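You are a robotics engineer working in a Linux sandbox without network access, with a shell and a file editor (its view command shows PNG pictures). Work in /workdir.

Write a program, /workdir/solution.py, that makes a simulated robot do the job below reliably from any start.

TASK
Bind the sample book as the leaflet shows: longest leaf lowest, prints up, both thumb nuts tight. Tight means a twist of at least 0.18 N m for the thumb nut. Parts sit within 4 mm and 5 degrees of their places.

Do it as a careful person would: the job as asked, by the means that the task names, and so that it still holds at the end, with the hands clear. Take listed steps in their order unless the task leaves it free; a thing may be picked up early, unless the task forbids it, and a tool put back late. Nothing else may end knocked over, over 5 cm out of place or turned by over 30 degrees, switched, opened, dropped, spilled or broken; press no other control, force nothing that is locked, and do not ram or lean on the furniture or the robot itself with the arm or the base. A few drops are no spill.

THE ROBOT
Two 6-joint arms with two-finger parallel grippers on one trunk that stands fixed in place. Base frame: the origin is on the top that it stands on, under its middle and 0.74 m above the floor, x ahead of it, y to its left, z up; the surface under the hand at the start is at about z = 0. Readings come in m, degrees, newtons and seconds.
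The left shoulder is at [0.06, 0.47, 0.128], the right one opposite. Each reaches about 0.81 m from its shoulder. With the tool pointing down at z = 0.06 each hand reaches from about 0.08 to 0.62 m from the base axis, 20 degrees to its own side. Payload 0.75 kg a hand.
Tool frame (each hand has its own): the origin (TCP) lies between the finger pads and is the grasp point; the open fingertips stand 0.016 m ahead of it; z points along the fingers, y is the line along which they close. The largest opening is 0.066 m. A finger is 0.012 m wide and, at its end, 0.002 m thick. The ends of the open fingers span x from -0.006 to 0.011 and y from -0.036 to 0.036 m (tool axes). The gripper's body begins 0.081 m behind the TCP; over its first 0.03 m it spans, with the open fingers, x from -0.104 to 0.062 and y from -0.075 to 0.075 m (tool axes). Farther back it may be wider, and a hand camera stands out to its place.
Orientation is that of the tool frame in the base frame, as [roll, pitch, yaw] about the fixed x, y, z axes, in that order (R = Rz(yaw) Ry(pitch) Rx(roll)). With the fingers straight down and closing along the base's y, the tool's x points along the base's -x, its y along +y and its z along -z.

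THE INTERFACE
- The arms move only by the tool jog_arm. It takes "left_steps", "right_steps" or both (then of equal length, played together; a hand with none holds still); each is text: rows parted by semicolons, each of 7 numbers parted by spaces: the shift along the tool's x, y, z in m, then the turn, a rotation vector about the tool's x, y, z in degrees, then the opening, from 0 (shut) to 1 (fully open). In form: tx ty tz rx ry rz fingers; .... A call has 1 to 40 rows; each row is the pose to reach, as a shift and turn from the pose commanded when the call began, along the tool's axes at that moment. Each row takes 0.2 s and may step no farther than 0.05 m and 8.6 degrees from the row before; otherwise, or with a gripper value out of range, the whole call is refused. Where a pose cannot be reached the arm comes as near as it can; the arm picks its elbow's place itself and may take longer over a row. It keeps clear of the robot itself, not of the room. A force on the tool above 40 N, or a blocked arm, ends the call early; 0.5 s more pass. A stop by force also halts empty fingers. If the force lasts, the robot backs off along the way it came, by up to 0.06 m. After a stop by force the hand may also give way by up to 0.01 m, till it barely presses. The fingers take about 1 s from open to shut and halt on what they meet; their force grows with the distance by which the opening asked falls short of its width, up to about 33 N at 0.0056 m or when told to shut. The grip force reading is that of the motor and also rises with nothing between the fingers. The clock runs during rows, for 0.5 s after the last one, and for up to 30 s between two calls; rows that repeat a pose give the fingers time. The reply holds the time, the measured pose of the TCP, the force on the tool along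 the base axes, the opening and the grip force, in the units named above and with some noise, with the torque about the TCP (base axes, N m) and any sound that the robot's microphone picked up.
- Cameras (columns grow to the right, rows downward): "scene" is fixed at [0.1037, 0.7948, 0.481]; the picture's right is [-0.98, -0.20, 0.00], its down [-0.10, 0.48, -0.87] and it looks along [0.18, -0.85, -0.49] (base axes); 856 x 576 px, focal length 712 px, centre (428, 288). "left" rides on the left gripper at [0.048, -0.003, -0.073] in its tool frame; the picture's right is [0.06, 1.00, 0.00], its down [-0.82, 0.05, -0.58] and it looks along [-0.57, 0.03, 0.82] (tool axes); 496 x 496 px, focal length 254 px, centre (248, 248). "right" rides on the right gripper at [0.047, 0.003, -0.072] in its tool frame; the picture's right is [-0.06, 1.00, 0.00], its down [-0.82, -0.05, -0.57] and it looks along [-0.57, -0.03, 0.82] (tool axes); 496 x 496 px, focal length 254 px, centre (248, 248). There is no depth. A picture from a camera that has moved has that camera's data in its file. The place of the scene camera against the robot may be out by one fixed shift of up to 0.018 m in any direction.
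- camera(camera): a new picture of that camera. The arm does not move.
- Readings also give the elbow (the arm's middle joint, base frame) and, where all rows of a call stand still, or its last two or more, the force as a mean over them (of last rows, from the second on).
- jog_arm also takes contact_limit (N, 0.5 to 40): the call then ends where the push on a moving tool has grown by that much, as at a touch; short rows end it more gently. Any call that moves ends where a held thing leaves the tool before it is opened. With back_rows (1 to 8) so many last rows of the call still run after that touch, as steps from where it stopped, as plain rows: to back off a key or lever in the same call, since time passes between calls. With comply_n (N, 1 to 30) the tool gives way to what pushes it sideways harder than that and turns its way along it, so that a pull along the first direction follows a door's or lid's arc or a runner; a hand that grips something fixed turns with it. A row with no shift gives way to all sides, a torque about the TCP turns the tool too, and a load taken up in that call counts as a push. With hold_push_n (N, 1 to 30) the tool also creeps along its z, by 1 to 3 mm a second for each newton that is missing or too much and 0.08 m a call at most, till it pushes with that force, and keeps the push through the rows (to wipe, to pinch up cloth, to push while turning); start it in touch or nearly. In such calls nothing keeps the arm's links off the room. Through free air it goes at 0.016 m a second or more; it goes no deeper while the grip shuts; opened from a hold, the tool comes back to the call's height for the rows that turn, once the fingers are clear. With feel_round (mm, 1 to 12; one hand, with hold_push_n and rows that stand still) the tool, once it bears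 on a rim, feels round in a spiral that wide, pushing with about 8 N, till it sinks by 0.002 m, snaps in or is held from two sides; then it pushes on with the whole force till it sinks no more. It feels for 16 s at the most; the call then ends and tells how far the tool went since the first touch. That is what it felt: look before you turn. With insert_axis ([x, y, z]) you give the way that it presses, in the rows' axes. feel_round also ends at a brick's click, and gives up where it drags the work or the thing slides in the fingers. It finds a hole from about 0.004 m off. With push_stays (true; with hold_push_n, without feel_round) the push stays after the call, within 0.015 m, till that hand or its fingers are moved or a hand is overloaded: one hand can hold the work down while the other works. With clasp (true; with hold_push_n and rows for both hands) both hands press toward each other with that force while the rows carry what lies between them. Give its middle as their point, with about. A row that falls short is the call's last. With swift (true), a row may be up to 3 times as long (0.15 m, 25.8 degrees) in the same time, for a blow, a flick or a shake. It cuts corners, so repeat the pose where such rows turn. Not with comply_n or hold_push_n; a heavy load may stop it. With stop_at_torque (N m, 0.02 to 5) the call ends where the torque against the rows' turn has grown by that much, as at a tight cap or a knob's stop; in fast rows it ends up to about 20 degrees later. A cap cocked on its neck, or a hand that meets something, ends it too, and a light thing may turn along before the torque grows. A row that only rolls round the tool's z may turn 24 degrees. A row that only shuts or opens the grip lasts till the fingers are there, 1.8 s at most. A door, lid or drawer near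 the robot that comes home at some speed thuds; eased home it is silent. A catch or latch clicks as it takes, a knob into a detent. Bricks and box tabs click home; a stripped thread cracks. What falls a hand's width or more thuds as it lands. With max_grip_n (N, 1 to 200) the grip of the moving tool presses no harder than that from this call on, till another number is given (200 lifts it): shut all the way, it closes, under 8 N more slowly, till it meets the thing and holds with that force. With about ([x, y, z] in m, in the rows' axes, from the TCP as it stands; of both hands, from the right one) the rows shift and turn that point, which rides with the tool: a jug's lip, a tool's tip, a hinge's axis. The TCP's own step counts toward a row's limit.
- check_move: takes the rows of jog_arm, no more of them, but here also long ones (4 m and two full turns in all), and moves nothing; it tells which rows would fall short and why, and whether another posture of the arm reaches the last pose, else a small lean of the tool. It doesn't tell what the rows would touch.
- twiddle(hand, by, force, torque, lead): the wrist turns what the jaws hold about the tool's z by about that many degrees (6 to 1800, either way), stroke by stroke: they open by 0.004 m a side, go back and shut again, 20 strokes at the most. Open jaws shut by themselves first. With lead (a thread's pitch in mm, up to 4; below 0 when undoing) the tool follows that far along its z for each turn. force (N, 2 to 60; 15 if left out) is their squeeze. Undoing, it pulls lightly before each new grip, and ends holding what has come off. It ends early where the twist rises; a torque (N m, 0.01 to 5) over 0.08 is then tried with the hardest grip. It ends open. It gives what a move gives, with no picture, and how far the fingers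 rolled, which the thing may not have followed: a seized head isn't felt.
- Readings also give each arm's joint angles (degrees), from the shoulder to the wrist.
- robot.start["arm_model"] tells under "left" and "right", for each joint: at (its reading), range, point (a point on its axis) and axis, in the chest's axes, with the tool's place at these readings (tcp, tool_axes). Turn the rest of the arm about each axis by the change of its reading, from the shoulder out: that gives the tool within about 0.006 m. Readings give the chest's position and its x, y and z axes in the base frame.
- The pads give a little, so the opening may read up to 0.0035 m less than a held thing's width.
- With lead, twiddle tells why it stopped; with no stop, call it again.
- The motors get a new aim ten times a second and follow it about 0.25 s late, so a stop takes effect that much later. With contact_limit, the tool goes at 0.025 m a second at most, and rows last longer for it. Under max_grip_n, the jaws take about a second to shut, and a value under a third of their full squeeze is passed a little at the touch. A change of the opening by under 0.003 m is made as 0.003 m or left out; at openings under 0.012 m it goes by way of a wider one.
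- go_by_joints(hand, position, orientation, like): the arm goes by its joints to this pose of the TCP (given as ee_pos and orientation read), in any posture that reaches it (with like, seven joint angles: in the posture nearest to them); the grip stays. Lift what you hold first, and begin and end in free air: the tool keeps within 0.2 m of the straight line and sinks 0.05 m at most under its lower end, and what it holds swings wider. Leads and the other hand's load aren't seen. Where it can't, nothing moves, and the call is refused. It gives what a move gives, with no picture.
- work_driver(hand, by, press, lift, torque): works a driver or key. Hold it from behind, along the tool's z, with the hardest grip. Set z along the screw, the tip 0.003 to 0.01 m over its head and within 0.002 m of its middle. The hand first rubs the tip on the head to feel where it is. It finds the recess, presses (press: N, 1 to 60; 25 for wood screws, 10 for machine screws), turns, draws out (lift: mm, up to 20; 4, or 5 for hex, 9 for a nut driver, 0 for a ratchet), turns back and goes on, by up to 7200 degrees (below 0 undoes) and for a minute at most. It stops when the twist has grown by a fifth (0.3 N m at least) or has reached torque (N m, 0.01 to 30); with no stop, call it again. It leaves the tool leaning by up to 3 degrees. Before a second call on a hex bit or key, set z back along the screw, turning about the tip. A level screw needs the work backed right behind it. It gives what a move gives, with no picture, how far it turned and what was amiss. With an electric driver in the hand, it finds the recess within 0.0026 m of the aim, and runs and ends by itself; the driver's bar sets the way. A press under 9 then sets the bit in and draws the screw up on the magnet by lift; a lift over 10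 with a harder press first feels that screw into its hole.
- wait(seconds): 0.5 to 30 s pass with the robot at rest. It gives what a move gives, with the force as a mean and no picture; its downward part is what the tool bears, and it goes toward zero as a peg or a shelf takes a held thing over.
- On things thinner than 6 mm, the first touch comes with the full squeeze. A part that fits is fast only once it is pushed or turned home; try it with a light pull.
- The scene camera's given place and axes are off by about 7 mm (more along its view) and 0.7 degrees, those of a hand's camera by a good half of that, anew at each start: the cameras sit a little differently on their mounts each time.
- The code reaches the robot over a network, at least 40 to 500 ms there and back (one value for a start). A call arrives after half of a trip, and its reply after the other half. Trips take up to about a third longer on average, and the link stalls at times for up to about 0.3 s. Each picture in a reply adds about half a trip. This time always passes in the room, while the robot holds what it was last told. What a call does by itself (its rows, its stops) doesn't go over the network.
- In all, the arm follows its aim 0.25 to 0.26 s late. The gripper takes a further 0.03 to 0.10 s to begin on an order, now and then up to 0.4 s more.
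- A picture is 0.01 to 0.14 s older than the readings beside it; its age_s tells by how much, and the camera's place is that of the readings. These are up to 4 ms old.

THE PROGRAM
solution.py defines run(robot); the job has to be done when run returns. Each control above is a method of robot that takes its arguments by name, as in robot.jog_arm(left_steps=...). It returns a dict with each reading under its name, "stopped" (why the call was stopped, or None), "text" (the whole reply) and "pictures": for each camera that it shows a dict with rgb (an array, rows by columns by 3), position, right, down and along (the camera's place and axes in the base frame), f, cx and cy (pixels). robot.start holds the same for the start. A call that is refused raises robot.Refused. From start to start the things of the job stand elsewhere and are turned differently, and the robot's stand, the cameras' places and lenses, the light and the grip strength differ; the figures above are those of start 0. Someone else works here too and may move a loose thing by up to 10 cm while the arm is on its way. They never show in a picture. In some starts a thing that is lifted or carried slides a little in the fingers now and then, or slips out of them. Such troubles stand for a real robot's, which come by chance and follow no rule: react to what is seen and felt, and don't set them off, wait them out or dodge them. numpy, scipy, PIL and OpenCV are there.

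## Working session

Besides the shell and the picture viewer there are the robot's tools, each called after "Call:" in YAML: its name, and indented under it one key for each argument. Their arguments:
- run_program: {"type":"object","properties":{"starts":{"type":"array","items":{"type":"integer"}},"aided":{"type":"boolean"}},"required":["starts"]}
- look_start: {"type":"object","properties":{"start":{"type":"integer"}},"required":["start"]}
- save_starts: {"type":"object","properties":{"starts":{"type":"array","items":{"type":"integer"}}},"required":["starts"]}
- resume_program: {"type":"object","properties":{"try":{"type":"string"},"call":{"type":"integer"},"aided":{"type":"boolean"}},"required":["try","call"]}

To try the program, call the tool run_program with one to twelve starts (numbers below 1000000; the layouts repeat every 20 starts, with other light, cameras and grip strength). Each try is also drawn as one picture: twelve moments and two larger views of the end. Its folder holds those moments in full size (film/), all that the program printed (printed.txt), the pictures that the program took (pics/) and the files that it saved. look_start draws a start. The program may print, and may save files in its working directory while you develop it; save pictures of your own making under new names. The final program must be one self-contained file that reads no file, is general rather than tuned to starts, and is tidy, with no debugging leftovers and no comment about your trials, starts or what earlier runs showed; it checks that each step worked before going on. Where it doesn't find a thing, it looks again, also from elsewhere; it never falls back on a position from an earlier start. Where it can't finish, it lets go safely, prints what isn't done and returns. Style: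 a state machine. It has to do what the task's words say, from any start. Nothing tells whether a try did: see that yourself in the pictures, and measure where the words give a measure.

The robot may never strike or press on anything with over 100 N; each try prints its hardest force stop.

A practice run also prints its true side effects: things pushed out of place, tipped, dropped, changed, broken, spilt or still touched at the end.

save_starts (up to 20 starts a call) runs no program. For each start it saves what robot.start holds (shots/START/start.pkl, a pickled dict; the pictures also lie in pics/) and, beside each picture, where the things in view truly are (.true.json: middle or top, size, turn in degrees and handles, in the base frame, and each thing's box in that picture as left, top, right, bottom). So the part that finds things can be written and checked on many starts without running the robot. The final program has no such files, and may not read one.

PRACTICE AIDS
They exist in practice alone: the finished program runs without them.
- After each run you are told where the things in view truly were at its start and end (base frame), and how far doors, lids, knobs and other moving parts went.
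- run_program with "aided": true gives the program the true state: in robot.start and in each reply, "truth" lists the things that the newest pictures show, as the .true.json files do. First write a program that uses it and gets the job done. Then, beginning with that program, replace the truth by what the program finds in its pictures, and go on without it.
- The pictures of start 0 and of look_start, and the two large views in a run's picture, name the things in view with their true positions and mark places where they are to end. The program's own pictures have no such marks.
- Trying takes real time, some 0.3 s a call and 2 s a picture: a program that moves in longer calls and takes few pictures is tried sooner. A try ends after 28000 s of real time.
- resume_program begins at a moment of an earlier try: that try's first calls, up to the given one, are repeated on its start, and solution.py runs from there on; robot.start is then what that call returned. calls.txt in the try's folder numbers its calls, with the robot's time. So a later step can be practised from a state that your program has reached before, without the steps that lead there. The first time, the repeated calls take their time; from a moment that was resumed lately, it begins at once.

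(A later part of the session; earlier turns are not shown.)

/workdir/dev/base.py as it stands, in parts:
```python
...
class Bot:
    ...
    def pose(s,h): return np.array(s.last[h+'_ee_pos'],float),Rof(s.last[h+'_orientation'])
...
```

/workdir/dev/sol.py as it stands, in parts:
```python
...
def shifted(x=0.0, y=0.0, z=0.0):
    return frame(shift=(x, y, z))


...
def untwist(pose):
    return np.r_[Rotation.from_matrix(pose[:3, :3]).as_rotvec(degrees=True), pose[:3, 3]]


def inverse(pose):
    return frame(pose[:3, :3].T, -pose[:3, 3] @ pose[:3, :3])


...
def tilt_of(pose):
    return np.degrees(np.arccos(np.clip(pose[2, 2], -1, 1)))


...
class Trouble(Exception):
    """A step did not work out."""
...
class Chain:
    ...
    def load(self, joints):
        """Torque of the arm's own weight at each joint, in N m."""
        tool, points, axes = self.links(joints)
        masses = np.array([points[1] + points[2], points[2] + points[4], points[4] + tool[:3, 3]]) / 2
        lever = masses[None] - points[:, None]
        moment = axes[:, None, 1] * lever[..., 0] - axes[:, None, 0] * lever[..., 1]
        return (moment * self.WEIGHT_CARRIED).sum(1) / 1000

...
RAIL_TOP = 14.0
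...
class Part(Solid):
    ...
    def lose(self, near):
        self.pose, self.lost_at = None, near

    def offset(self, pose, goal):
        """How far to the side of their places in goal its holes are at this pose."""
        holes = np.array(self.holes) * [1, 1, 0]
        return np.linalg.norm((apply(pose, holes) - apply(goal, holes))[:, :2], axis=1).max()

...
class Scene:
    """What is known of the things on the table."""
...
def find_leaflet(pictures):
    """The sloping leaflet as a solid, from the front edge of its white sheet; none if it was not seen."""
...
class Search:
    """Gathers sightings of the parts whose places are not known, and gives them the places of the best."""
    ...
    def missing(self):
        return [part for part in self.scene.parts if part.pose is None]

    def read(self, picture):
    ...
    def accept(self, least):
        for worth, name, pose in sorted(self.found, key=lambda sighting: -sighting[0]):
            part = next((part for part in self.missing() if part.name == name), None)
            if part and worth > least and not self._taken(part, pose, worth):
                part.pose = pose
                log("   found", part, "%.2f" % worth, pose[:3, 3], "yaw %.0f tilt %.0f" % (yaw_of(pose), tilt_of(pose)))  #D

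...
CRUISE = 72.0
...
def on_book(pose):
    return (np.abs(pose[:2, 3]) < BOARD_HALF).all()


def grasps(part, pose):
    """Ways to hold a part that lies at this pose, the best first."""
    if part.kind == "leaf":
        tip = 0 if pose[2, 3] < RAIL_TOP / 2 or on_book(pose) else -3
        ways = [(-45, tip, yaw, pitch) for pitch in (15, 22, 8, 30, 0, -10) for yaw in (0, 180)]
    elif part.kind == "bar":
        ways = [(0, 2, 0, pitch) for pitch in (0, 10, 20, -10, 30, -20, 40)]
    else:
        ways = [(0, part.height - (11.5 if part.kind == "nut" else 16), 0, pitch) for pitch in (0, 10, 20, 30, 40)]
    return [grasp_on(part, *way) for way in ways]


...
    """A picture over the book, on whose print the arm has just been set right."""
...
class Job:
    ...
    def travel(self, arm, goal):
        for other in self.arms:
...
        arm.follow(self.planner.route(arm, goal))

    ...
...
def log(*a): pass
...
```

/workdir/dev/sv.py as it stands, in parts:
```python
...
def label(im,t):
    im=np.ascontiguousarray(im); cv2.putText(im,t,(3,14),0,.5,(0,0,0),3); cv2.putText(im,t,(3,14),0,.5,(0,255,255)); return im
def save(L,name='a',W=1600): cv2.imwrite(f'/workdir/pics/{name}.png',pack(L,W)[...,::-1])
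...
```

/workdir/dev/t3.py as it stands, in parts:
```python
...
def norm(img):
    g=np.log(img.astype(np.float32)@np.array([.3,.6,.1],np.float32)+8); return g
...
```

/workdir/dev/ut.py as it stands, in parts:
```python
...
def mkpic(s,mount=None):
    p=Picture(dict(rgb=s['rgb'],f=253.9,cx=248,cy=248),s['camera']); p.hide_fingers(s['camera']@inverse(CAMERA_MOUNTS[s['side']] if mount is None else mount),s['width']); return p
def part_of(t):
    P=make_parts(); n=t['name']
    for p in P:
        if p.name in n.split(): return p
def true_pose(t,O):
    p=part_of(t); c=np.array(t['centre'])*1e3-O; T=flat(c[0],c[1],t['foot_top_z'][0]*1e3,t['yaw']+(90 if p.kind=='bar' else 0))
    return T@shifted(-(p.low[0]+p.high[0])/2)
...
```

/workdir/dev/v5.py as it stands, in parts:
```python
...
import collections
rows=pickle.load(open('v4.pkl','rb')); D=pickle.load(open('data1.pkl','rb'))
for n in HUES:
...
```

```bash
        """Places on the bare table near the book that are free for a part, the nearest first."""
        spots = sorted(itertools.product(range(-175, 226, 25), range(-125, 126, 25)),
                       key=lambda spot: np.hypot(spot[0] - 130, spot[1]))
        around = part.middle + (part.hull() - part.middle) * (1 + 15 / (part.high - part.middle))
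        for (x, y), yaw in itertools.product(spots, (0,) if part.round else (90, -90, 0, 45, 135)):
            place = flat(x, y, 0, yaw) @ shifted(-part.middle[0])
            if (self.scene.clearance(apply(place, part.hull()), part, floor=False) > 22
                    and self.scene.bare_share(apply(place, around)) > .9):
                yield place

    def plan(self, part):
        """The next move of a part: to its seat or, where one grasp won't do, to a place on the way."""
        for margin in (1, .5):
            direct = self.move(part, part.pose, part.seat, margin)
            if direct:
                return direct
            for place in itertools.islice(self.spare_places(part), 40):
                first = self.move(part, place, part.seat, margin) and self.move(part, part.pose, place, margin)
                if first:
                    return first
        raise Trouble(f"no hand can bring the {part}")

    def resting_place(self, arm):
        """Where the arm can set down what it holds, best where that came from."""
        part = arm.held
        for place in itertools.chain([] if on_book(part.pose) else [part.pose], self.spare_places(part)):
            pose = self.stance(arm, part, place, arm.grasp, part.width + 8, HOVER, .3)
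            if pose is not None:
                return pose
        raise Trouble(f"there is no place to set the {part} down")


E
rm src/h_job.py
cat > src/h_look.py <<'E'
# ---------------------------------------------------------------- looking

BOARD_PLAY = np.diag(np.square([.01, .01, .2, .5, .5, .01]))


def take_print(arm, picture, free, camera, least):
    """Renews the arm's calibration from the print in a picture, if so many square mm of it show."""
    covariance = arm.calibration.camera_covariance()
    camera, information, area = align_print(picture, free, camera, 4 * covariance + BOARD_PLAY,
                                            2 - BOARD_HALF, BOARD_HALF - 2, (1.5, .8, .4))
    noise = np.linalg.inv(information + 1e-6 * np.eye(6)) + np.diag(np.square([.03, .03, .03, .1, .1, .1]))
    miss = untwist(camera @ inverse(arm.calibration.camera(arm.joints)))
    surprise = np.sqrt(miss @ np.linalg.solve(covariance + noise + BOARD_PLAY, miss))
    at = np.array([0, POST_LINE, 50])  #D
    log("   print", int(area), "m %.1f" % surprise, "shift", apply(twist(miss), at) - at, miss[:3])  #D
    if area < least or surprise > 12:
        keep_picture(picture)  #D
        return False
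    arm.calibration.observe_camera(camera, noise)
    picture.camera = arm.calibration.camera(arm.joints)
    return True


def look_at_book(arm, scene):
    """A picture over the book, on whose print the arm has just been set right."""
    picture = arm.picture()
    solids = [solid.corners() for solid in scene.posts + scene.lying(arm.held)]
    if arm.held:
        solids.append(arm.held.corners(arm.tool() @ inverse(arm.grasp), 2))
    free = picture.without(solids)
    if not any(take_print(arm, picture, free, slide_onto_print(picture, free, reach), 600) for reach in (5, 10)):
        raise Trouble("the book back's print was not found")
    return picture


def see(picture, part, tries):
    """The part's pose in a picture, from the best of these tries (a pose and its spread each); or None."""
    best = None
    for pose, spread in tries:
        seen = Sighting(part, picture, pose, spread)
        log("   fit", keep_fit(seen), part, "r%.2f b%.2f p%.2f v%.2f e%.2f h%.2f" % (seen.rim, seen.bore, seen.pierced, seen.in_view, seen.ends, seen.hue), untwist(inverse(pose) @ seen.pose))  #D
        if best is None or seen.fit > best.fit + .1:
            best = seen
        if best.fit > .62:
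            break
    return best.pose if best.fit > .5 and best.hue > .05 else None


def see_held(arm, picture):
    """Renews how the part sits in the fingers, where it may have swung about the pads, and gives its pose."""
    part, pads = arm.held, shifted(z=FINGERTIP - 4)
    swung = [arm.tool() @ pads @ twist([0, angle, 0, 0, 0, 0]) @ inverse(arm.grasp @ pads)
             for angle in (0, 10, -10, 20, -20, 35, -35)]
    tries = [(swung[0], (1, 2, 1, 1.5, 1, 1.5))] + [(pose, (3, 6, 3, 5, 3, 4)) for pose in swung]
    pose = see(picture, part, tries) if arm.grips(part) else None
    if pose is None:
        raise Trouble(f"the {part} is not in the fingers as it should be")
    arm.grasp = inverse(pose) @ arm.tool()
    return pose


E
cat > src/i_job.py <<'E'
# ---------------------------------------------------------------- the job

# Tool poses (x, y, z, yaw, pitch) of the left hand; those of the right one are their mirror images.
FIRST_VIEWS = [(255, 150, 230, 90, 10), (260, 90, 250, 180, 20), (330, 130, 250, 45, 10)]  # base frame
BOOK_VIEWS = [(0, 30, 140, 90, 15), (20, 30, 130, 180, 10), (-10, 40, 110, -90, 10), (0, 70, 190, -120, 20)]
TABLE_VIEWS = [(x, y, 250, yaw, 25) for x, y, yaw in (  # base frame
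    (220, 80, 180), (340, 120, 180), (380, 320, -135), (340, 240, 45), (340, 480, 180), (380, 160, -90),
    (340, 320, 45), (180, 120, 180), (380, 400, 90), (340, 120, 45), (180, 240, 180), (380, 240, 90))]
AIM_TOLERANCE = {"leaf": 1.3, "bar": 1.0, "collar": .8, "nut": .7}
GRIP_FORCE = 20
TIGHT = .25
MOST_TROUBLES = 6


def view_for(arm, view):
    x, y, z, yaw, pitch = view
    return pointing_down(x, y * arm.sign, z, yaw * arm.sign, pitch)


class Job:
    """The state machine. Each state does one step, checks it, and gives the state that follows."""

    def __init__(self, robot):
        self.robot, self.scene = robot, Scene()
        self.arms = [Arm(robot, side) for side in ("left", "right")]
        self.planner = Planner(self.scene, self.arms)
        self.uncalibrated = list(self.arms)
        self.arm = self.part = self.grasp = self.goal = None
        self.troubles = 0

    def run(self):
        state = self.calibrate
        while state:
            trace(self, state)  #D
            try:
                state = state()
            except (Trouble, self.robot.Refused) as trouble:
                print(f"While in {state.__name__}: {trouble}")
                log("TROUBLE", state.__name__, trouble, [arm.width for arm in self.arms])  #D
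                self.troubles += 1
                if self.troubles > MOST_TROUBLES:
                    state = self.give_up
                elif self.arm:
                    state = self.recover

    # ------------------------------------------------------------ moving and looking

    def park(self, arm):
        if np.abs(arm.joints - arm.home).max() > 5:
            arm.follow(self.planner.route(arm, arm.tool(arm.home)))

    def travel(self, arm, goal):
        for other in self.arms:
            if other is not arm:
                self.park(other)
        arm.follow(self.planner.route(arm, goal))

    def pictures_from(self, views):
        for arm, tool in views:
            if arm.solve(tool) is not None and self.planner.room(arm, tool) > 20:
                self.travel(arm, tool)
                yield arm.picture()

    def table_views(self, views, arms=None):
        return [(arm, arm.calibration.base @ view_for(arm, view)) for arm in arms or self.arms for view in views]

    def find_book(self, arm):
        """Finds where the arm's base is in the world, and gives the picture that told it."""
        for view in FIRST_VIEWS:
            arm.calibration = Calibration(arm.chain, CAMERA_MOUNTS[arm.side])
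            arm.follow([arm.joints_for(view_for(arm, view))])
            picture = arm.picture()
            camera, share = find_board(picture)
            if share > .5:
                yaw = yaw_of(camera @ inverse(picture.camera))
                shift = camera[:3, 3] - apply(flat(0, 0, 0, yaw), picture.camera[:3, 3])
                arm.calibration.state[0] = [0, 0, yaw, *shift[:2], 0]
                if take_print(arm, picture, picture.free, camera, 4000):
                    return picture
        raise Trouble("the book back was not found")

    def holding_at(self, height):
        """The tool's pose with the held part over its goal and at this height."""
        return shifted(z=height - self.goal[2, 3]) @ self.goal @ self.arm.grasp

    def held_pose(self):
        pose = see_held(self.arm, look_at_book(self.arm, self.scene))
        log("  at", untwist(inverse(self.goal) @ pose), "z %.1f" % pose[2, 3], "w %.1f" % self.arm.width)  #D
        return pose

    def let_go(self, pose, opening):
        self.part.pose, self.arm.held = pose, None
        self.arm.fingers(min(OPENING, opening))

    def straddle_nut(self, offset):
        """Sets the open fingers round the nut on its post, and gives how far it is above its seat."""
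        arm, nut = self.arm, self.part
        arm.fingers(nut.gape)
        arm.follow([arm.joints_for(shifted(z=6) @ nut.pose @ self.grasp)])
        tries = [(nut.pose, (.5, .5, 1, 1, 1, 2.5)), (shifted(z=3) @ self.goal, (1, 1, 1, 1.5, 1.5, 4))]
        pose = see(look_at_book(arm, self.scene), nut, tries)
        if pose is None or nut.offset(pose, self.goal) > 2.5:
            raise Trouble("the nut is not on its post")
        nut.pose = shifted(*pose[:3, 3] - self.goal[:3, 3]) @ self.goal
        arm.settle(nut.pose @ self.grasp @ shifted(-offset), .8)
        log("  nut", pose[:3, 3] - nut.seat[:3, 3], "hand", untwist(inverse(nut.pose @ self.grasp) @ arm.tool()))  #D
        return pose[2, 3] - self.goal[2, 3]

    # ------------------------------------------------------------ states: getting ready

    def calibrate(self):
        """Teaches one arm where it is, and where its camera sits, from several views of the book back."""
        for arm in self.arms:
            arm.follow([arm.home])
        arm = self.uncalibrated[0]
        pictures = [self.find_book(arm)]
        for view in BOOK_VIEWS:
            joints = arm.solve(view_for(arm, view), margin=.3)
            if joints is not None:
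                arm.follow([joints])
                pictures.append(arm.picture())
                camera, share = find_board(pictures[-1])
                if share > .3:
                    take_print(arm, pictures[-1], pictures[-1].free, camera, 4000)
        nominal = CAMERA_MOUNTS[arm.side]
        mount = fit_camera_mount(pictures, nominal)
        log(arm.side, "mount row", arm.calibration.state[3], "fingers say", mount is not None and untwist(mount @ inverse(nominal)))  #D
        if mount is not None:
            arm.calibration.observe_row(3, untwist(mount @ inverse(nominal)), [.3, .3, .3, .7, .7, .7])
        arm.mount = twist(arm.calibration.state[3]) @ nominal if mount is None else mount
        self.scene.trunk = [Solid(arm.calibration.base, (-radius, -radius, 0), (radius, radius, top), cylinder=True)
                            for radius, top in ((48, 70), (33, 900))]
        log("base", arm.calibration.state[0])  #D
        self.uncalibrated.remove(arm)
        return self.calibrate if self.uncalibrated else self.survey

    def survey(self):
        """Looks over the table for the leaflet, which stands in the way, and for all parts."""
        pictures = list(self.pictures_from(self.table_views(TABLE_VIEWS[:4], self.arms[::-1])))
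        self.scene.leaflet = find_leaflet(pictures)
        log("leaflet", [(s.pose[:3, 3], yaw_of(s.pose), s.high[1]) for s in self.scene.leaflet])  #D
        search = Search(self.scene)
        while pictures:
            search.read(pictures.pop())
        further = self.pictures_from(self.table_views(TABLE_VIEWS[4:7]) + self.table_views(TABLE_VIEWS[7:]))
        while search.missing() and (picture := next(further, None)):
            search.read(picture)
        search.accept(Search.LIKELY)
        return self.choose

    def search(self):
        """Looks for the part in turn where it was last, and then all over the table."""
        part, search = self.part, Search(self.scene)
        near = [] if part.lost_at is None else self.planner.views_of(part.lost_at)
        for views in (near, self.table_views(TABLE_VIEWS)):
            for picture in self.pictures_from(views):
                search.read(picture)
                if part.pose is not None:
                    return self.choose
            search.accept(Search.LIKELY)
            if part.pose is not None:
                return self.choose
        self.troubles += MOST_TROUBLES // 2
        raise Trouble(f"the {part} was not found")

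    # ------------------------------------------------------------ states: one part after the other

    def choose(self):
        part = next((part for part in self.scene.parts if not part.placed), None)
        if part is not self.part:
            self.part, self.troubles = part, 0
        if part is None:
            return self.finish
        if part.pose is None:
            return self.search
        self.arm, self.grasp, part.pose, self.goal = self.planner.plan(part)
        log("PLAN", part, self.arm.side, "yaw %d tilt %d" % (yaw_of(self.grasp), 180 - tilt_of(self.grasp)), part.pose[:3, 3], "%.0f" % yaw_of(part.pose), self.goal[:3, 3], "%.0f" % yaw_of(self.goal))  #D
        return self.reach

    def reach(self):
        """Lowers the open fingers round the part, by sight."""
        arm, part = self.arm, self.part
        planned = part.pose
        self.travel(arm, shifted(z=HOVER) @ planned @ self.grasp)
        arm.fingers(part.gape)
        for height, spreads in ((18, [(.7, .7, 3, 4, 4, 4), (3, 3, 5, 9, 9, 7)]),
                                (0, [(.5, .5, 1, 1.5, 1.5, 1.5), (2, 2, 3, 4, 4, 3)])):
            pose = see(arm.picture(), part, [(part.pose, spread) for spread in spreads])
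            if pose is None:
                part.lose(part.pose)
                raise Trouble(f"the {part} is not where it was")
            part.pose = pose
            if part.offset(pose, planned) > 15:
                raise Trouble(f"the {part} has moved")
            arm.line(shifted(z=height) @ pose @ self.grasp, 6)
            log("   miss", untwist(inverse(part.pose) @ arm.tool() @ inverse(self.grasp)))  #D
        arm.settle(part.pose @ self.grasp, 1, 2)
        return self.grip

    def grip(self):
        arm, part = self.arm, self.part
        arm.fingers(0, GRIP_FORCE)
        log("   grip width %.1f" % arm.width, untwist(inverse(part.pose) @ arm.tool() @ inverse(self.grasp)))  #D
        if not arm.grips(part):
            raise Trouble(f"the {part} was not gripped")
        arm.held, arm.grasp = part, self.grasp
        arm.line(shifted(z=HOVER - 10) @ arm.tool())
        see_held(arm, arm.picture())
        return self.aim if on_book(self.goal) else self.put_down

    def put_down(self):
        """Sets the part down beside the book, to take it anew."""
        arm, part = self.arm, self.part
        self.travel(arm, self.holding_at(self.goal[2, 3] + HOVER))
        with contextlib.suppress(Trouble):
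            see_held(arm, arm.picture())
        arm.line(self.holding_at(self.goal[2, 3] + 4), 6)
        arm.line(self.holding_at(self.goal[2, 3] - 2), 3, learn=False)
        self.let_go(self.goal, part.width + 10)
        arm.rise(HOVER)
        return self.choose

    def aim(self):
        """Brings the part's holes just over their pins or posts."""
        arm, part = self.arm, self.part
        self.travel(arm, self.holding_at(CRUISE))
        self.held_pose()
        arm.line(self.holding_at(part.entry + 7), 6)
        self.held_pose()
        for _ in range(4):
            arm.settle(self.holding_at(part.entry + 3), .6)
            pose = self.held_pose()
            if part.offset(pose, self.goal) < AIM_TOLERANCE[part.kind] and tilt_of(pose) < 2:
                break
        return self.start_nut if part.kind == "nut" else self.slide_on

    def slide_on(self):
        """Lowers the part over its pins or posts, and lets it go just above its seat."""
        arm, part = self.arm, self.part
        arm.line(self.holding_at(part.entry - 6), 2, learn=False)
        if self.held_pose()[2, 3] > part.entry - 3:
            raise Trouble(f"the {part} does not go on")
        for _ in range(2):
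            height = self.goal[2, 3] + 1 + max(0, -apply(arm.grasp, FINGERTIP_CORNERS)[:, 2].min())
            arm.line(self.holding_at(height), 4, learn=False)
            if self.held_pose()[2, 3] < height + 4:
                break
        self.let_go(self.goal, part.width + 8)
        arm.line(self.holding_at(CRUISE - 10))
        return self.inspect

    def inspect(self):
        """Looks from above whether the part is on its seat, or the nut on its post."""
        part = self.part
        tries = [(self.goal, (1, 1, 2, 1.5, 1.5, 2)), (shifted(z=6) @ self.goal, (3, 3, 3, 3, 3, 6))]
        pose = see(look_at_book(self.arm, self.scene), part, tries)
        if pose is None:
            part.lose(self.goal)
            return self.search
        miss = untwist(inverse(self.goal) @ pose)
        log("  seat", miss)  #D
        part.pose = pose
        if part.offset(pose, self.goal) < 3 and tilt_of(pose) < 4:
            if part.kind == "nut":
                part.pose = shifted(z=miss[5]) @ self.goal
                return self.run_down
            if miss[5] < 3.5:
                part.pose, part.placed = self.goal, True
                return self.choose
        raise Trouble(f"the {part} does not sit right")

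    def start_nut(self):
        """Sets the nut on its post and turns it on to the thread."""
        arm, nut = self.arm, self.part
        arm.line(self.holding_at(nut.entry - 3.5), 2, learn=False)
        if nut.offset(self.held_pose(), self.goal) > 2:
            raise Trouble("the nut has missed its post")
        nut.pose, arm.held = shifted(z=POST_TOP - 1 - self.goal[2, 3]) @ self.goal, None
        arm.twiddle(by=300, force=12, torque=TIGHT)
        return self.run_down

    def run_down(self):
        """Spins the nut down its post until it meets the bar."""
        arm, nut = self.arm, self.part
        stopped = False
        for _ in range(8):
            if self.straddle_nut(1) < 2 and stopped:
                return self.tighten
            rolled, stopped = arm.twiddle(by=800, force=12, torque=TIGHT)
            nut.pose = shifted(z=-rolled / 360 * THREAD_PITCH) @ nut.pose
        raise Trouble("the nut does not run down")

    def tighten(self):
        """Turns the nut with the hardest grip until it bears the twist without giving way."""
        arm, nut = self.arm, self.part
        for _ in range(5):
            self.straddle_nut(2.5)
            rolled, why = arm.twiddle(by=40, force=60, torque=TIGHT)
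            if "torque asked for" in why and rolled < 25:
                arm.fingers(nut.gape)
                arm.rise(30)
                nut.placed = True
                return self.choose
        raise Trouble("the nut does not get tight")

    def finish(self):
        for arm in self.arms:
            self.park(arm)
        print("The book is bound.")
        return None

    # ------------------------------------------------------------ states: when a step has failed

    def recover(self):
        """Gets the hand clear, and goes on from what has become of the part."""
        arm, part = self.arm, self.part
        if arm.held and arm.grips(part):
            arm.rise(max(10, CRUISE - (arm.tool() @ inverse(arm.grasp))[2, 3]))
            if on_book(self.goal) and self.troubles % 2:
                return self.aim
            self.goal = self.planner.resting_place(arm)
            return self.put_down
        below = arm.tool() @ inverse(self.grasp)
        if arm.held:
            arm.held = None
            part.lose(below)
        arm.fingers(max(part.gape, arm.width))
        arm.rise(max(5, CRUISE - below[2, 3]))
        at_seat = on_book(self.goal) and part.offset(below, self.goal) < 15
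        if at_seat and (part.pose is None or part.kind == "nut"):
            self.travel(arm, shifted(z=CRUISE - self.goal[2, 3]) @ self.goal @ self.grasp)
            return self.inspect
        return self.choose

    def give_up(self):
        """Lets go of what is held close to the table, gets the hands clear and tells what is left."""
        for arm in self.arms:
            with contextlib.suppress(Trouble, self.robot.Refused):
                if arm.held:
                    self.goal = self.planner.resting_place(arm)
                    self.put_down()
            with contextlib.suppress(Trouble, self.robot.Refused):
                arm.held = None
                arm.fingers(OPENING)
                arm.rise(HOVER)
                self.park(arm)
        print("Not done:", ", ".join(str(part) for part in self.scene.parts if not part.placed) or "parking the hands")
        return None


def run(robot):
    Job(robot).run()
E
sed -i 's/^import functools$/import contextlib\nimport functools/' src/a_head.py
cat > dev/mk.py <<'E'
import sys,glob,re
parts=sorted(glob.glob('/workdir/src/[a-z]_*.py'))
code=''.join(open(p).read() for p in parts)
open('/workdir/dev/sol.py','w').write(code+'\ndef log(*a): pass\nkeep_fit=keep_picture=trace=log\n')
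if len(sys.argv)>1:
    if 'final' in sys.argv: code=''.join(l for l in code.splitlines(True) if not l.rstrip().endswith('#D'))
    extra=''.join('\n\n'+open('/workdir/dev/'+a+'.py').read() for a in sys.argv[1:] if a!='final')
    open('/workdir/solution.py','w').write(code.rstrip('\n')+'\n'+extra)
E
cat > dev/shim.py <<'E'
import pickle, time as _time, traceback
np.set_printoptions(suppress=True,linewidth=170,precision=2)
class Rec:
    """records all replies, without pictures"""
    def __init__(s,robot):
        s._r=robot; s.start=robot.start; s.Refused=robot.Refused; s.n=0; s.f=open('calls.pkl','wb'); pickle.dump(('start',{},robot.start),s.f); s.last=robot.start
    def __getattr__(s,name):
        def call(**kw):
            r=getattr(s._r,name)(**kw); s.n+=1
            if 'time_s' in r and 'left_ee_pos' in r: s.last=r
            if r.get('stopped') and name!='twiddle': log('   STOPPED call',s.n,r['stopped'])
            if 'sound' in r.get('text','').lower() or 'heard' in r.get('text','').lower(): log('   SOUND call',s.n,[l for l in r['text'].splitlines() if 'sound' in l.lower() or 'heard' in l.lower()])
            pickle.dump((name,kw,{k:v for k,v in r.items() if k!='pictures'}),s.f); s.f.flush(); return r
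        return call
LOG=open('log.txt','w'); FITF=open('fits.pkl','wb'); STATEF=open('states.pkl','wb'); NFIT=[0]
def log(*a):
    print(*a,file=LOG,flush=True)
def _keep(p,**kw):
    if not hasattr(p,'no'): p.no=NFIT[0]; kw['png']=cv2.imencode('.jpg',p.rgb.astype(np.uint8)[...,::-1],[1,97,cv2.IMWRITE_JPEG_SAMPLING_FACTOR,cv2.IMWRITE_JPEG_SAMPLING_FACTOR_444])[1]; kw['free']=np.packbits(p.free>0)
    pickle.dump(dict(no=p.no,camera=p.camera,focal=p.focal,**kw),FITF); FITF.flush(); NFIT[0]+=1; return NFIT[0]-1
def keep_picture(p): log('   picture',_keep(p),p.camera[:3,3])
def keep_fit(f): return _keep(f.picture,pose=f.pose,start=f.start,name=f.part.name,uv=f.picture.project(apply(f.pose,f.outline.mean(1))).astype(np.float32),seen=f.seen,hit=f.hit)
def freeze(job,state):
    ix=lambda p:None if p is None else job.scene.parts.index(p)
    sol=lambda L:[(s.pose,s.low,s.high,s.round) for s in L]
    return dict(state=state.__name__,parts=[{k:v for k,v in vars(p).items() if k!='face'} for p in job.scene.parts],trunk=sol(job.scene.trunk),leaflet=sol(job.scene.leaflet),bare=np.packbits(job.scene.bare),
      arms=[dict(K={k:v for k,v in vars(a.calibration).items() if k!='chain'},held=ix(a.held),rest={k:v for k,v in vars(a).items() if k not in('robot','chain','calibration','held')}) for a in job.arms],
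      arm=None if job.arm is None else job.arms.index(job.arm),part=ix(job.part),rest={k:v for k,v in vars(job).items() if k not in('robot','scene','arms','planner','arm','part','uncalibrated')})
def trace(job,state):
    r=job.robot; log('==',state.__name__,'call',r.n,'t %.0f'%r.last['time_s']); pickle.dump((r.n,freeze(job,state)),STATEF); STATEF.flush()
def run(robot):
    try: Job(Rec(robot)).run()
    except Exception: log(traceback.format_exc()); print('exception')
E
cat > dev/f.py <<'E'
# show fits: run folder, size, zoom(0/1), indices
import sys,pickle,glob,numpy as np,cv2
from sv import *
def load(run,name='fits'):
    f=open(glob.glob('/workdir/runs/'+run+'/'+name+'.pkl')[0],'rb'); F=[]
    while 1:
        try: F.append(pickle.load(f))
        except Exception: return F
def rgb_of(F,i): return np.ascontiguousarray(cv2.imdecode(F[F[i]['no']]['png'],1)[...,::-1])
if __name__=='__main__':
  F=load(sys.argv[1]); size=int(sys.argv[2]); zoom=int(sys.argv[3]); L=[]
  for i in map(int,sys.argv[4:]):
    f=F[i]; lo,hi=np.zeros(2),np.full(2,495)
    if zoom and 'uv' in f:
        uv=f['uv']; u=uv[f['seen']] if f['seen'].any() else uv
        lo=np.clip(u.min(0)-20,0,495); hi=np.clip(u.max(0)+20,0,495)
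    c=(lo+hi)/2; k=size/max((hi-lo).max(),20)
    M=np.array([[k,0,size/2-k*c[0]],[0,k,size/2-k*c[1]]]); im=cv2.warpAffine(rgb_of(F,i),M,(size,size),flags=cv2.INTER_CUBIC)
    if 'uv' in f:
      for q,s,h in zip(f['uv'],f['seen'],f['hit']):
        if s: cv2.circle(im,tuple(int(v*16) for v in (M@np.r_[q,1])),12,(0,255,0) if h else (255,0,255),-1,16,4)
    L.append(label(im,str(i)))
  save(L)
E
cat > dev/w1.py <<'E'
# offline planning test
from ut import *
import json
class R: pass
def truth_parts(job,T,O):
    free=list(job.scene.parts)
    for t in T:
        for p in free:
            if p.name in t['name'].split():
                p.pose=true_pose(t,O); free.remove(p); break
        if 'leaflet' in t['name']:
            c=np.array(t['centre'])*1e3-O
            job.scene.leaflet=[Solid(flat(c[0],c[1],0,t['yaw']+90)@shifted(-t['size'][1]*500)@twist([0,32,0,0,0,0]),(0,-215,0),(150,215,320))]
def setup(st):
    r=R(); r.start=pickle.load(open(f'../shots/{st}/start.pkl','rb')); T={}
    for f in glob.glob(f'../shots/{st}/pics/*.true.json'):
        for t in json.load(open(f))['things']: T[(t['name'],tuple(t['centre']))]=t
    T=list(T.values()); B=[t for t in T if t['name']=='sample book back']
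    O=np.array(B[0]['centre'])*1e3 if B else np.array([205,-70,0.]); O[2]=0
    job=Job(r); truth_parts(job,T,O)
    for a in job.arms: a.calibration.state[0,3:]=-O
    job.scene.trunk=[Solid(job.arms[0].calibration.base,(-r,-r,0),(r,r,t),True) for r,t in((48,70),(33,900))]; job.scene.bare[:,150-26:150+27]=True
    return job,O
if __name__=='__main__':
  for st in map(int,sys.argv[1:]):
    job,O=setup(st); t0=time.time(); msg=''
    for p in job.scene.parts:
        if p.pose is None: msg+=' ?'; p.pose=p.seat; continue
        msg+=' '+p.name[:2]+':'
        for k in range(3):
            try: arm,g,here,there=job.planner.plan(p)
            except Trouble as e: msg+='FAIL'+str(p.pose[:2,3]+O[:2]); p.pose=p.seat; break
            tight=any(arm.solve(shifted(z=z)@q@g,margin=1) is None for q,z in((here,0),(here,45),(there,6),(there,72-there[2,3])))
            msg+='%s%s%d%s'%(arm.side[0],"'" if abs(yaw_of(g))>90 else '',round(180-tilt_of(g)),'!'*tight); p.pose=there
            if there[2,3]>5: break
    print(st,O[:2],msg,'%.0fs'%(time.time()-t0),flush=True)
E
export OMP_NUM_THREADS=1 OPENBLAS_NUM_THREADS=1; python3 dev/mk.py; cd dev; (python3 w1.py 0 1 2 3 4 5 6 7 8 9 > /tmp/a.txt 2>&1 &  python3 w1.py 10 11 12 13 14 15 16 17 18 19 > /tmp/b.txt 2>&1; wait); cat /tmp/a.txt /tmp/b.txt
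```

```text
0 [255. -20.]  bl:l15 re:r15 gr:l15 pu:r15 ye:l15 gr:r15 pi:r15 cr:l15 co:r0 co:r0 ba:l10r0 nu:r10r0 ? 1s
1 [255. -20.]  bl:l15 re:r15 gr:l15 pu:r15 ye:l15 gr:r15 pi:r15 cr:l15 co:r0 co:r0 ba:r0 nu:l10r0 nu:r0 2s
2 [255. -70.]  bl:l15 re:r15 gr:l15 pu:r15 ye:l15 gr:r15 pi:r15 cr:l15 co:r0 co:r0 ba:r0 nu:l20r0 nu:r20r0 2s
3 [305. -70.]  bl:l22 re:r15 gr:l22 pu:r15 ye:l22 gr:r15 pi:r15 cr:l22 co:r0 co:r0 ba:r0 nu:l30r0 nu:r0 2s
4 [255. -20.]  bl:l15 re:r15 gr:l15 pu:r15 ye:l15 gr:r15 pi:r15 cr:l15 co:r0 ? ba:r20 nu:l10r0 nu:r0 2s
5 [205. -70.]  bl:l15 re:r15 gr:l15 pu:r15 ye:l15 gr:r15 pi:r15 cr:l15 co:r0 co:r20 ba:r0 nu:r10r0 nu:r0 2s
6 [305. -70.]  bl:l22 re:r15 gr:l22 pu:r15 ye:l22 gr:r15 pi:r15 cr:l22 co:r30 co:r30 ba:r0 nu:r30r0 nu:r0 4s
7 [305.  30.]  bl:l15 re:r15 gr:l15 pu:r15 ye:l15 gr:r15 pi:r15 cr:l15 co:r20 co:r0 ba:l20 nu:l20r0 nu:l20r0 11s
8 [305.  30.]  bl:l15 re:r15 gr:l15 pu:r15 ye:l15 gr:r15 pi:r15 cr:l15 co:r0 co:r10 ba:r0 nu:r0 nu:l20r0 7s
9 [205. -20.]  bl:l15 re:r15 gr:l15 pu:r15 ye:l15 gr:r15 pi:r15 cr:l15 co:r0 co:r0 ba:r20 nu:l10r0 nu:r0 1s
10 [205.  30.]  bl:l15 re:r15 gr:l15 pu:r15 ye:l15 gr:r15 pi:r15 cr:l15 co:l0 co:l0 ba:r0 nu:l0 nu:r0 1s
11 [255. -70.]  bl:l15 re:r15 gr:l15 pu:r15 ye:l15 gr:r15 pi:r15 cr:l15 co:r10 co:r0 ba:l20r0 nu:l20r0 nu:r0 3s
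12 [305.  80.]  bl:l15 re:r'15 gr:l15 pu:r'15 ye:l15 gr:r'15 pi:r'15 cr:l15 co:l10 co:l0 ba:r10! nu:l0 nu:l0 8s
13 [255.  30.]  bl:l15 re:r15 gr:l15 pu:r15 ye:l15 gr:r15 pi:r15 cr:l15 co:l20 co:r0 ba:r10 nu:l0r0 nu:r0 2s
14 [255.  80.]  bl:l15 re:r'15 gr:l15 pu:r'15 ye:l15 gr:r'15 pi:r'15 cr:l15 co:r0 co:l0 ba:l0 nu:l0 nu:l0 1s
15 [255. -20.]  bl:l15 re:r15 gr:l15 pu:r15 ye:l15 gr:r15 pi:r15 cr:l15 co:r0 co:r0 ba:r10 nu:r0 nu:l10r0 2s
16 [305.  30.]  bl:l15 re:r15 gr:l15 pu:r15 ye:l15 gr:r15 pi:r15 cr:l15 co:r30 co:r0 ba:l20 nu:r20r0 ? 7s
17 [305.  30.]  bl:l15 re:r15 gr:l15 pu:r15 ye:l15 gr:r15 pi:r15 cr:l15 co:r0 co:r20 ba:l20 nu:r0 nu:l20r0 7s
18 [205.  30.]  bl:l15 re:r15 gr:l15 pu:r15 ye:l15 gr:r15 pi:r15 cr:l15 co:r10 co:l0 ba:r0 nu:l0 nu:r30r0 1s
19 [255. -70.]  bl:l15 re:r15 gr:l15 pu:r15 ye:l15 gr:r15 pi:r15 cr:l15 co:r0 co:r0 ba:r0 nu:r0 nu:l20r0 2s
```

```bash
cd /workdir && python3 - <<'E'
def sub(path, old, new, count=1):
    s=open(path).read()
    assert old in s, (path, old)
    open(path,'w').write(s.replace(old,new,count))
j='src/i_job.py'
sub(j,'''        self.troubles = 0

    def run''','''        self.failed, self.troubles = None, 0

    def run''')
sub(j,'''                self.troubles += 1
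''','''                self.failed, self.troubles = state, self.troubles + 1
''')
sub(j,'''            self.part, self.troubles = part, 0
''','''            self.part, self.arm, self.troubles = part, None, 0
''')
sub(j,'''            return self.search
        self.arm, self.grasp,''','''            return self.search
        if self.arm and part.kind == "nut" and part.offset(part.pose, part.seat) < 3:
            return self.run_down
        self.arm, self.grasp,''')
s=open(j).read()
a=s.index('    def inspect(self):'); e=s.index('    def start_nut')
s=s[:a]+'''    def inspect(self):
        """Looks from above whether the part is on its seat, or the nut on its post."""
        part = self.part
        tries = [(self.goal, (1, 1, 2, 1.5, 1.5, 2)), (shifted(z=6) @ self.goal, (3, 3, 3, 3, 3, 6))]
        part.pose = see(look_at_book(self.arm, self.scene), part, tries)
        if part.pose is None:
            part.lose(self.goal)
            raise Trouble(f"the {part} is not on its seat")
        log("  seat", untwist(inverse(self.goal) @ part.pose))  #D
        height = part.pose[2, 3] - self.goal[2, 3]
        if part.offset(part.pose, self.goal) > 3 or (part.kind != "nut" and (height > 3.5 or tilt_of(part.pose) > 4)):
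            raise Trouble(f"the {part} does not sit right")
        part.placed = part.kind != "nut"
        part.pose = self.goal if part.placed else shifted(z=height) @ self.goal
        return self.choose

'''+s[e:]
a=s.index('        at_seat = on_book'); e=s.index('    def give_up')
s=s[:a]+'''        last = part.lost_at if part.pose is None else part.pose
        if on_book(self.goal) and part.offset(last, self.goal) < 15 and self.failed != self.inspect:
            self.travel(arm, shifted(z=CRUISE - self.goal[2, 3]) @ self.goal @ self.grasp)
            return self.inspect
        return self.choose

'''+s[e:]
open(j,'w').write(s)
sub('src/g_plan.py','pose[2, 3] < RAIL_TOP / 2 or','pose[2, 3] < 5 or')
E
export OMP_NUM_THREADS=1 OPENBLAS_NUM_THREADS=1; python3 dev/mk.py shim; cd dev; cat > v4.py <<'E'
from ut import *
import sol
sol.log=lambda *a:None
D=pickle.load(open('data1.pkl','rb'))
for d in D[int(sys.argv[1])::2]:
    t0=time.time(); pics=[mkpic(s) for s in d['shots'] if s['tag'] in('first','survey')]
    sc=Scene(); sc.leaflet=find_leaflet(pics); S=Search(sc); n=0
    while pics and S.missing(): S.read(pics.pop()); n+=1
    late=[str(p) for p in S.missing()]; S.accept(S.LIKELY); errs=[]
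    for p in sc.parts:
        if p.pose is None: errs.append('%s MISSING'%p); continue
        e=min([np.linalg.norm((true_pose(t,d['O'])-p.pose)[:3,3]) for t in d['T'] if part_of(t) is not None and part_of(t).name==p.name],default=999)
        errs.append('%.0f'%e)
    print(d['name'],n,late,*errs,'%.0fs'%(time.time()-t0),flush=True)
save([label(np.dstack([sc.bare*255]*3).astype(np.uint8)[::-1,::-1].repeat(2,0).repeat(2,1),d['name'])])
E
python3 v4.py 0 & python3 v4.py 1; wait
```

```text
21 12 ['collar'] 4 5 3 2 2 2 2 3 2 collar MISSING 2 3 1 13s
t2 12 [] 3 7 2 3 2 2 2 4 3 2 1 1 2 17s
25 10 [] 3 2 3 3 1 2 1 3 2 1 2 2 2 11s
23 10 [] 3 2 4 4 2 4 1 4 2 2 1 1 3 15s
29 10 [] 4 7 3 3 3 2 1 3 3 1 2 0 3 13s
27 12 ['nut'] 6 2 2 2 2 3 1 3 2 2 1 1 3 18s
31 12 ['red leaf'] 5 2 2 3 3 4 2 4 3 2 2 1 2 16s
30 10 [] 4 6 2 3 5 2 2 3 3 2 2 2 3 13s
33 8 [] 4 5 3 3 3 2 2 5 0 4 1 1 2 12s
```

View /workdir/pics/a.png

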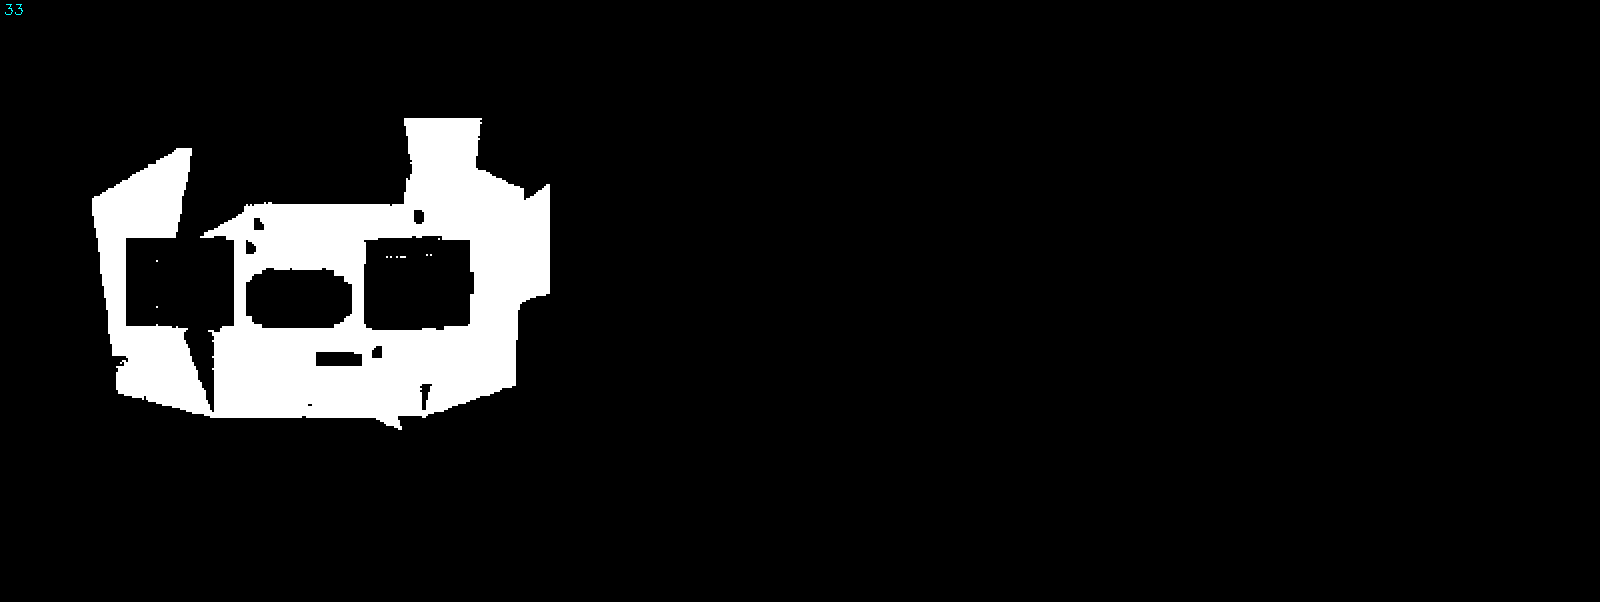

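Call:
run_program:
  starts: [41,50]

```text
start 41: the program ran to its end; ended at 129 s after 50 calls; force stops 0; side effects: none; picture: runs/016_start41/film.png
truly, at the start (base frame, m): blue wave leaf middle [0.38, 0.255, 0.016], turned -90.0 degrees; red fern leaf middle [0.21, -0.285, 0.016], turned -90.0 degrees; green grass leaf middle [0.208, 0.255, 0.016], turned 91.0 degrees; purple vine leaf middle [0.38, -0.275, 0.016], turned -90.0 degrees; yellow lozenge leaf middle [0.295, 0.215, 0.016], turned -90.0 degrees; grey scroll leaf middle [0.302, -0.39, 0.016], turned -88.0 degrees; pink blossom leaf middle [0.296, -0.24, 0.016], turned 95.0 degrees; cream title leaf middle [0.298, 0.346, 0.016], turned -88.0 degrees; binding bar middle [0.427, -0.046, 0.005], turned 0.0 degrees; spacer collar middle [0.344, -0.085, 0.012], turned 132.0 degrees; spacer collar middle [0.058, -0.267, 0.012], turned 123.0 degrees; thumb nut middle [0.349, 0.089, 0.007], turned 49.0 degrees; thumb nut middle [0.139, -0.075, 0.007], turned 51.0 degrees; sample book back middle [0.255, -0.02, 0.028], turned -90.0 degrees; sample book leaflet middle [0.607, 0.071, 0.133], turned -92.0 degrees
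truly, at the end (base frame, m): blue wave leaf middle [0.382, 0.254, 0.016], turned -90.0 degrees; red fern leaf middle [0.21, -0.285, 0.016], turned -90.0 degrees; green grass leaf middle [0.208, 0.255, 0.016], turned 91.0 degrees; purple vine leaf middle [0.38, -0.275, 0.016], turned -90.0 degrees; yellow lozenge leaf middle [0.295, 0.215, 0.016], turned -90.0 degrees; grey scroll leaf middle [0.302, -0.39, 0.016], turned -88.0 degrees; pink blossom leaf middle [0.296, -0.24, 0.016], turned 95.0 degrees; cream title leaf middle [0.298, 0.346, 0.016], turned -88.0 degrees; binding bar middle [0.427, -0.046, 0.005], turned 0.0 degrees; spacer collar middle [0.344, -0.085, 0.012], turned 132.0 degrees; spacer collar middle [0.058, -0.267, 0.012], turned 123.0 degrees; thumb nut middle [0.349, 0.089, 0.007], turned 49.0 degrees; thumb nut middle [0.139, -0.075, 0.007], turned 51.0 degrees; sample book leaflet middle [0.607, 0.071, 0.133], turned -92.0 degrees; sample book back middle [0.255, -0.02, 0.028], turned -90.0 degrees
While in grip: the left arm was stopped (stopped in row 4 (left hand): the held thing left the tool; the commanded pose is now the measured one)
exception

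start 50: the program ran to its end; ended at 330 s after 140 calls; force stops 0; side effects: none; picture: runs/016_start50/film.png
truly, at the start (base frame, m): blue wave leaf middle [0.317, 0.309, 0.016], turned -92.0 degrees; red fern leaf middle [0.16, -0.235, 0.016], turned -90.0 degrees; green grass leaf middle [0.168, 0.286, 0.016], turned 91.0 degrees; purple vine leaf middle [0.321, -0.239, 0.016], turned -86.0 degrees; yellow lozenge leaf middle [0.245, 0.265, 0.016], turned -90.0 degrees; grey scroll leaf middle [0.245, -0.345, 0.016], turned -90.0 degrees; pink blossom leaf middle [0.24, -0.186, 0.016], turned 89.0 degrees; cream title leaf middle [0.245, 0.411, 0.016], turned -90.0 degrees; binding bar middle [0.373, -0.057, 0.005], turned 161.0 degrees; spacer collar middle [0.401, 0.113, 0.012], turned -159.0 degrees; spacer collar middle [0.4, 0.167, 0.012], turned 155.0 degrees; thumb nut middle [0.325, 0.134, 0.007], turned -59.0 degrees; thumb nut middle [0.321, 0.034, 0.007], turned -73.0 degrees; sample book back middle [0.205, 0.03, 0.028], turned -90.0 degrees; sample book leaflet middle [0.547, -0.002, 0.133], turned -90.0 degrees
truly, at the end (base frame, m): blue wave leaf middle [0.203, 0.029, 0.016], turned -89.0 degrees; red fern leaf middle [0.205, 0.021, 0.019], turned -90.0 degrees; green grass leaf middle [0.17, 0.288, 0.016], turned 90.0 degrees; purple vine leaf middle [0.321, -0.239, 0.016], turned -86.0 degrees; yellow lozenge leaf middle [0.245, 0.265, 0.016], turned -90.0 degrees; grey scroll leaf middle [0.245, -0.345, 0.016], turned -90.0 degrees; pink blossom leaf middle [0.24, -0.186, 0.016], turned 89.0 degrees; cream title leaf middle [0.245, 0.411, 0.016], turned -90.0 degrees; binding bar middle [0.373, -0.057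, 0.005], turned 161.0 degrees; spacer collar middle [0.401, 0.113, 0.012], turned -159.0 degrees; spacer collar middle [0.4, 0.167, 0.012], turned 155.0 degrees; thumb nut middle [0.325, 0.134, 0.007], turned -59.0 degrees; thumb nut middle [0.321, 0.034, 0.007], turned -73.0 degrees; sample book back middle [0.205, 0.03, 0.028], turned -90.0 degrees
While in grip: the left arm was stopped (stopped in row 4 (left hand): the held thing left the tool; the commanded pose is now the measured one)
exception
```

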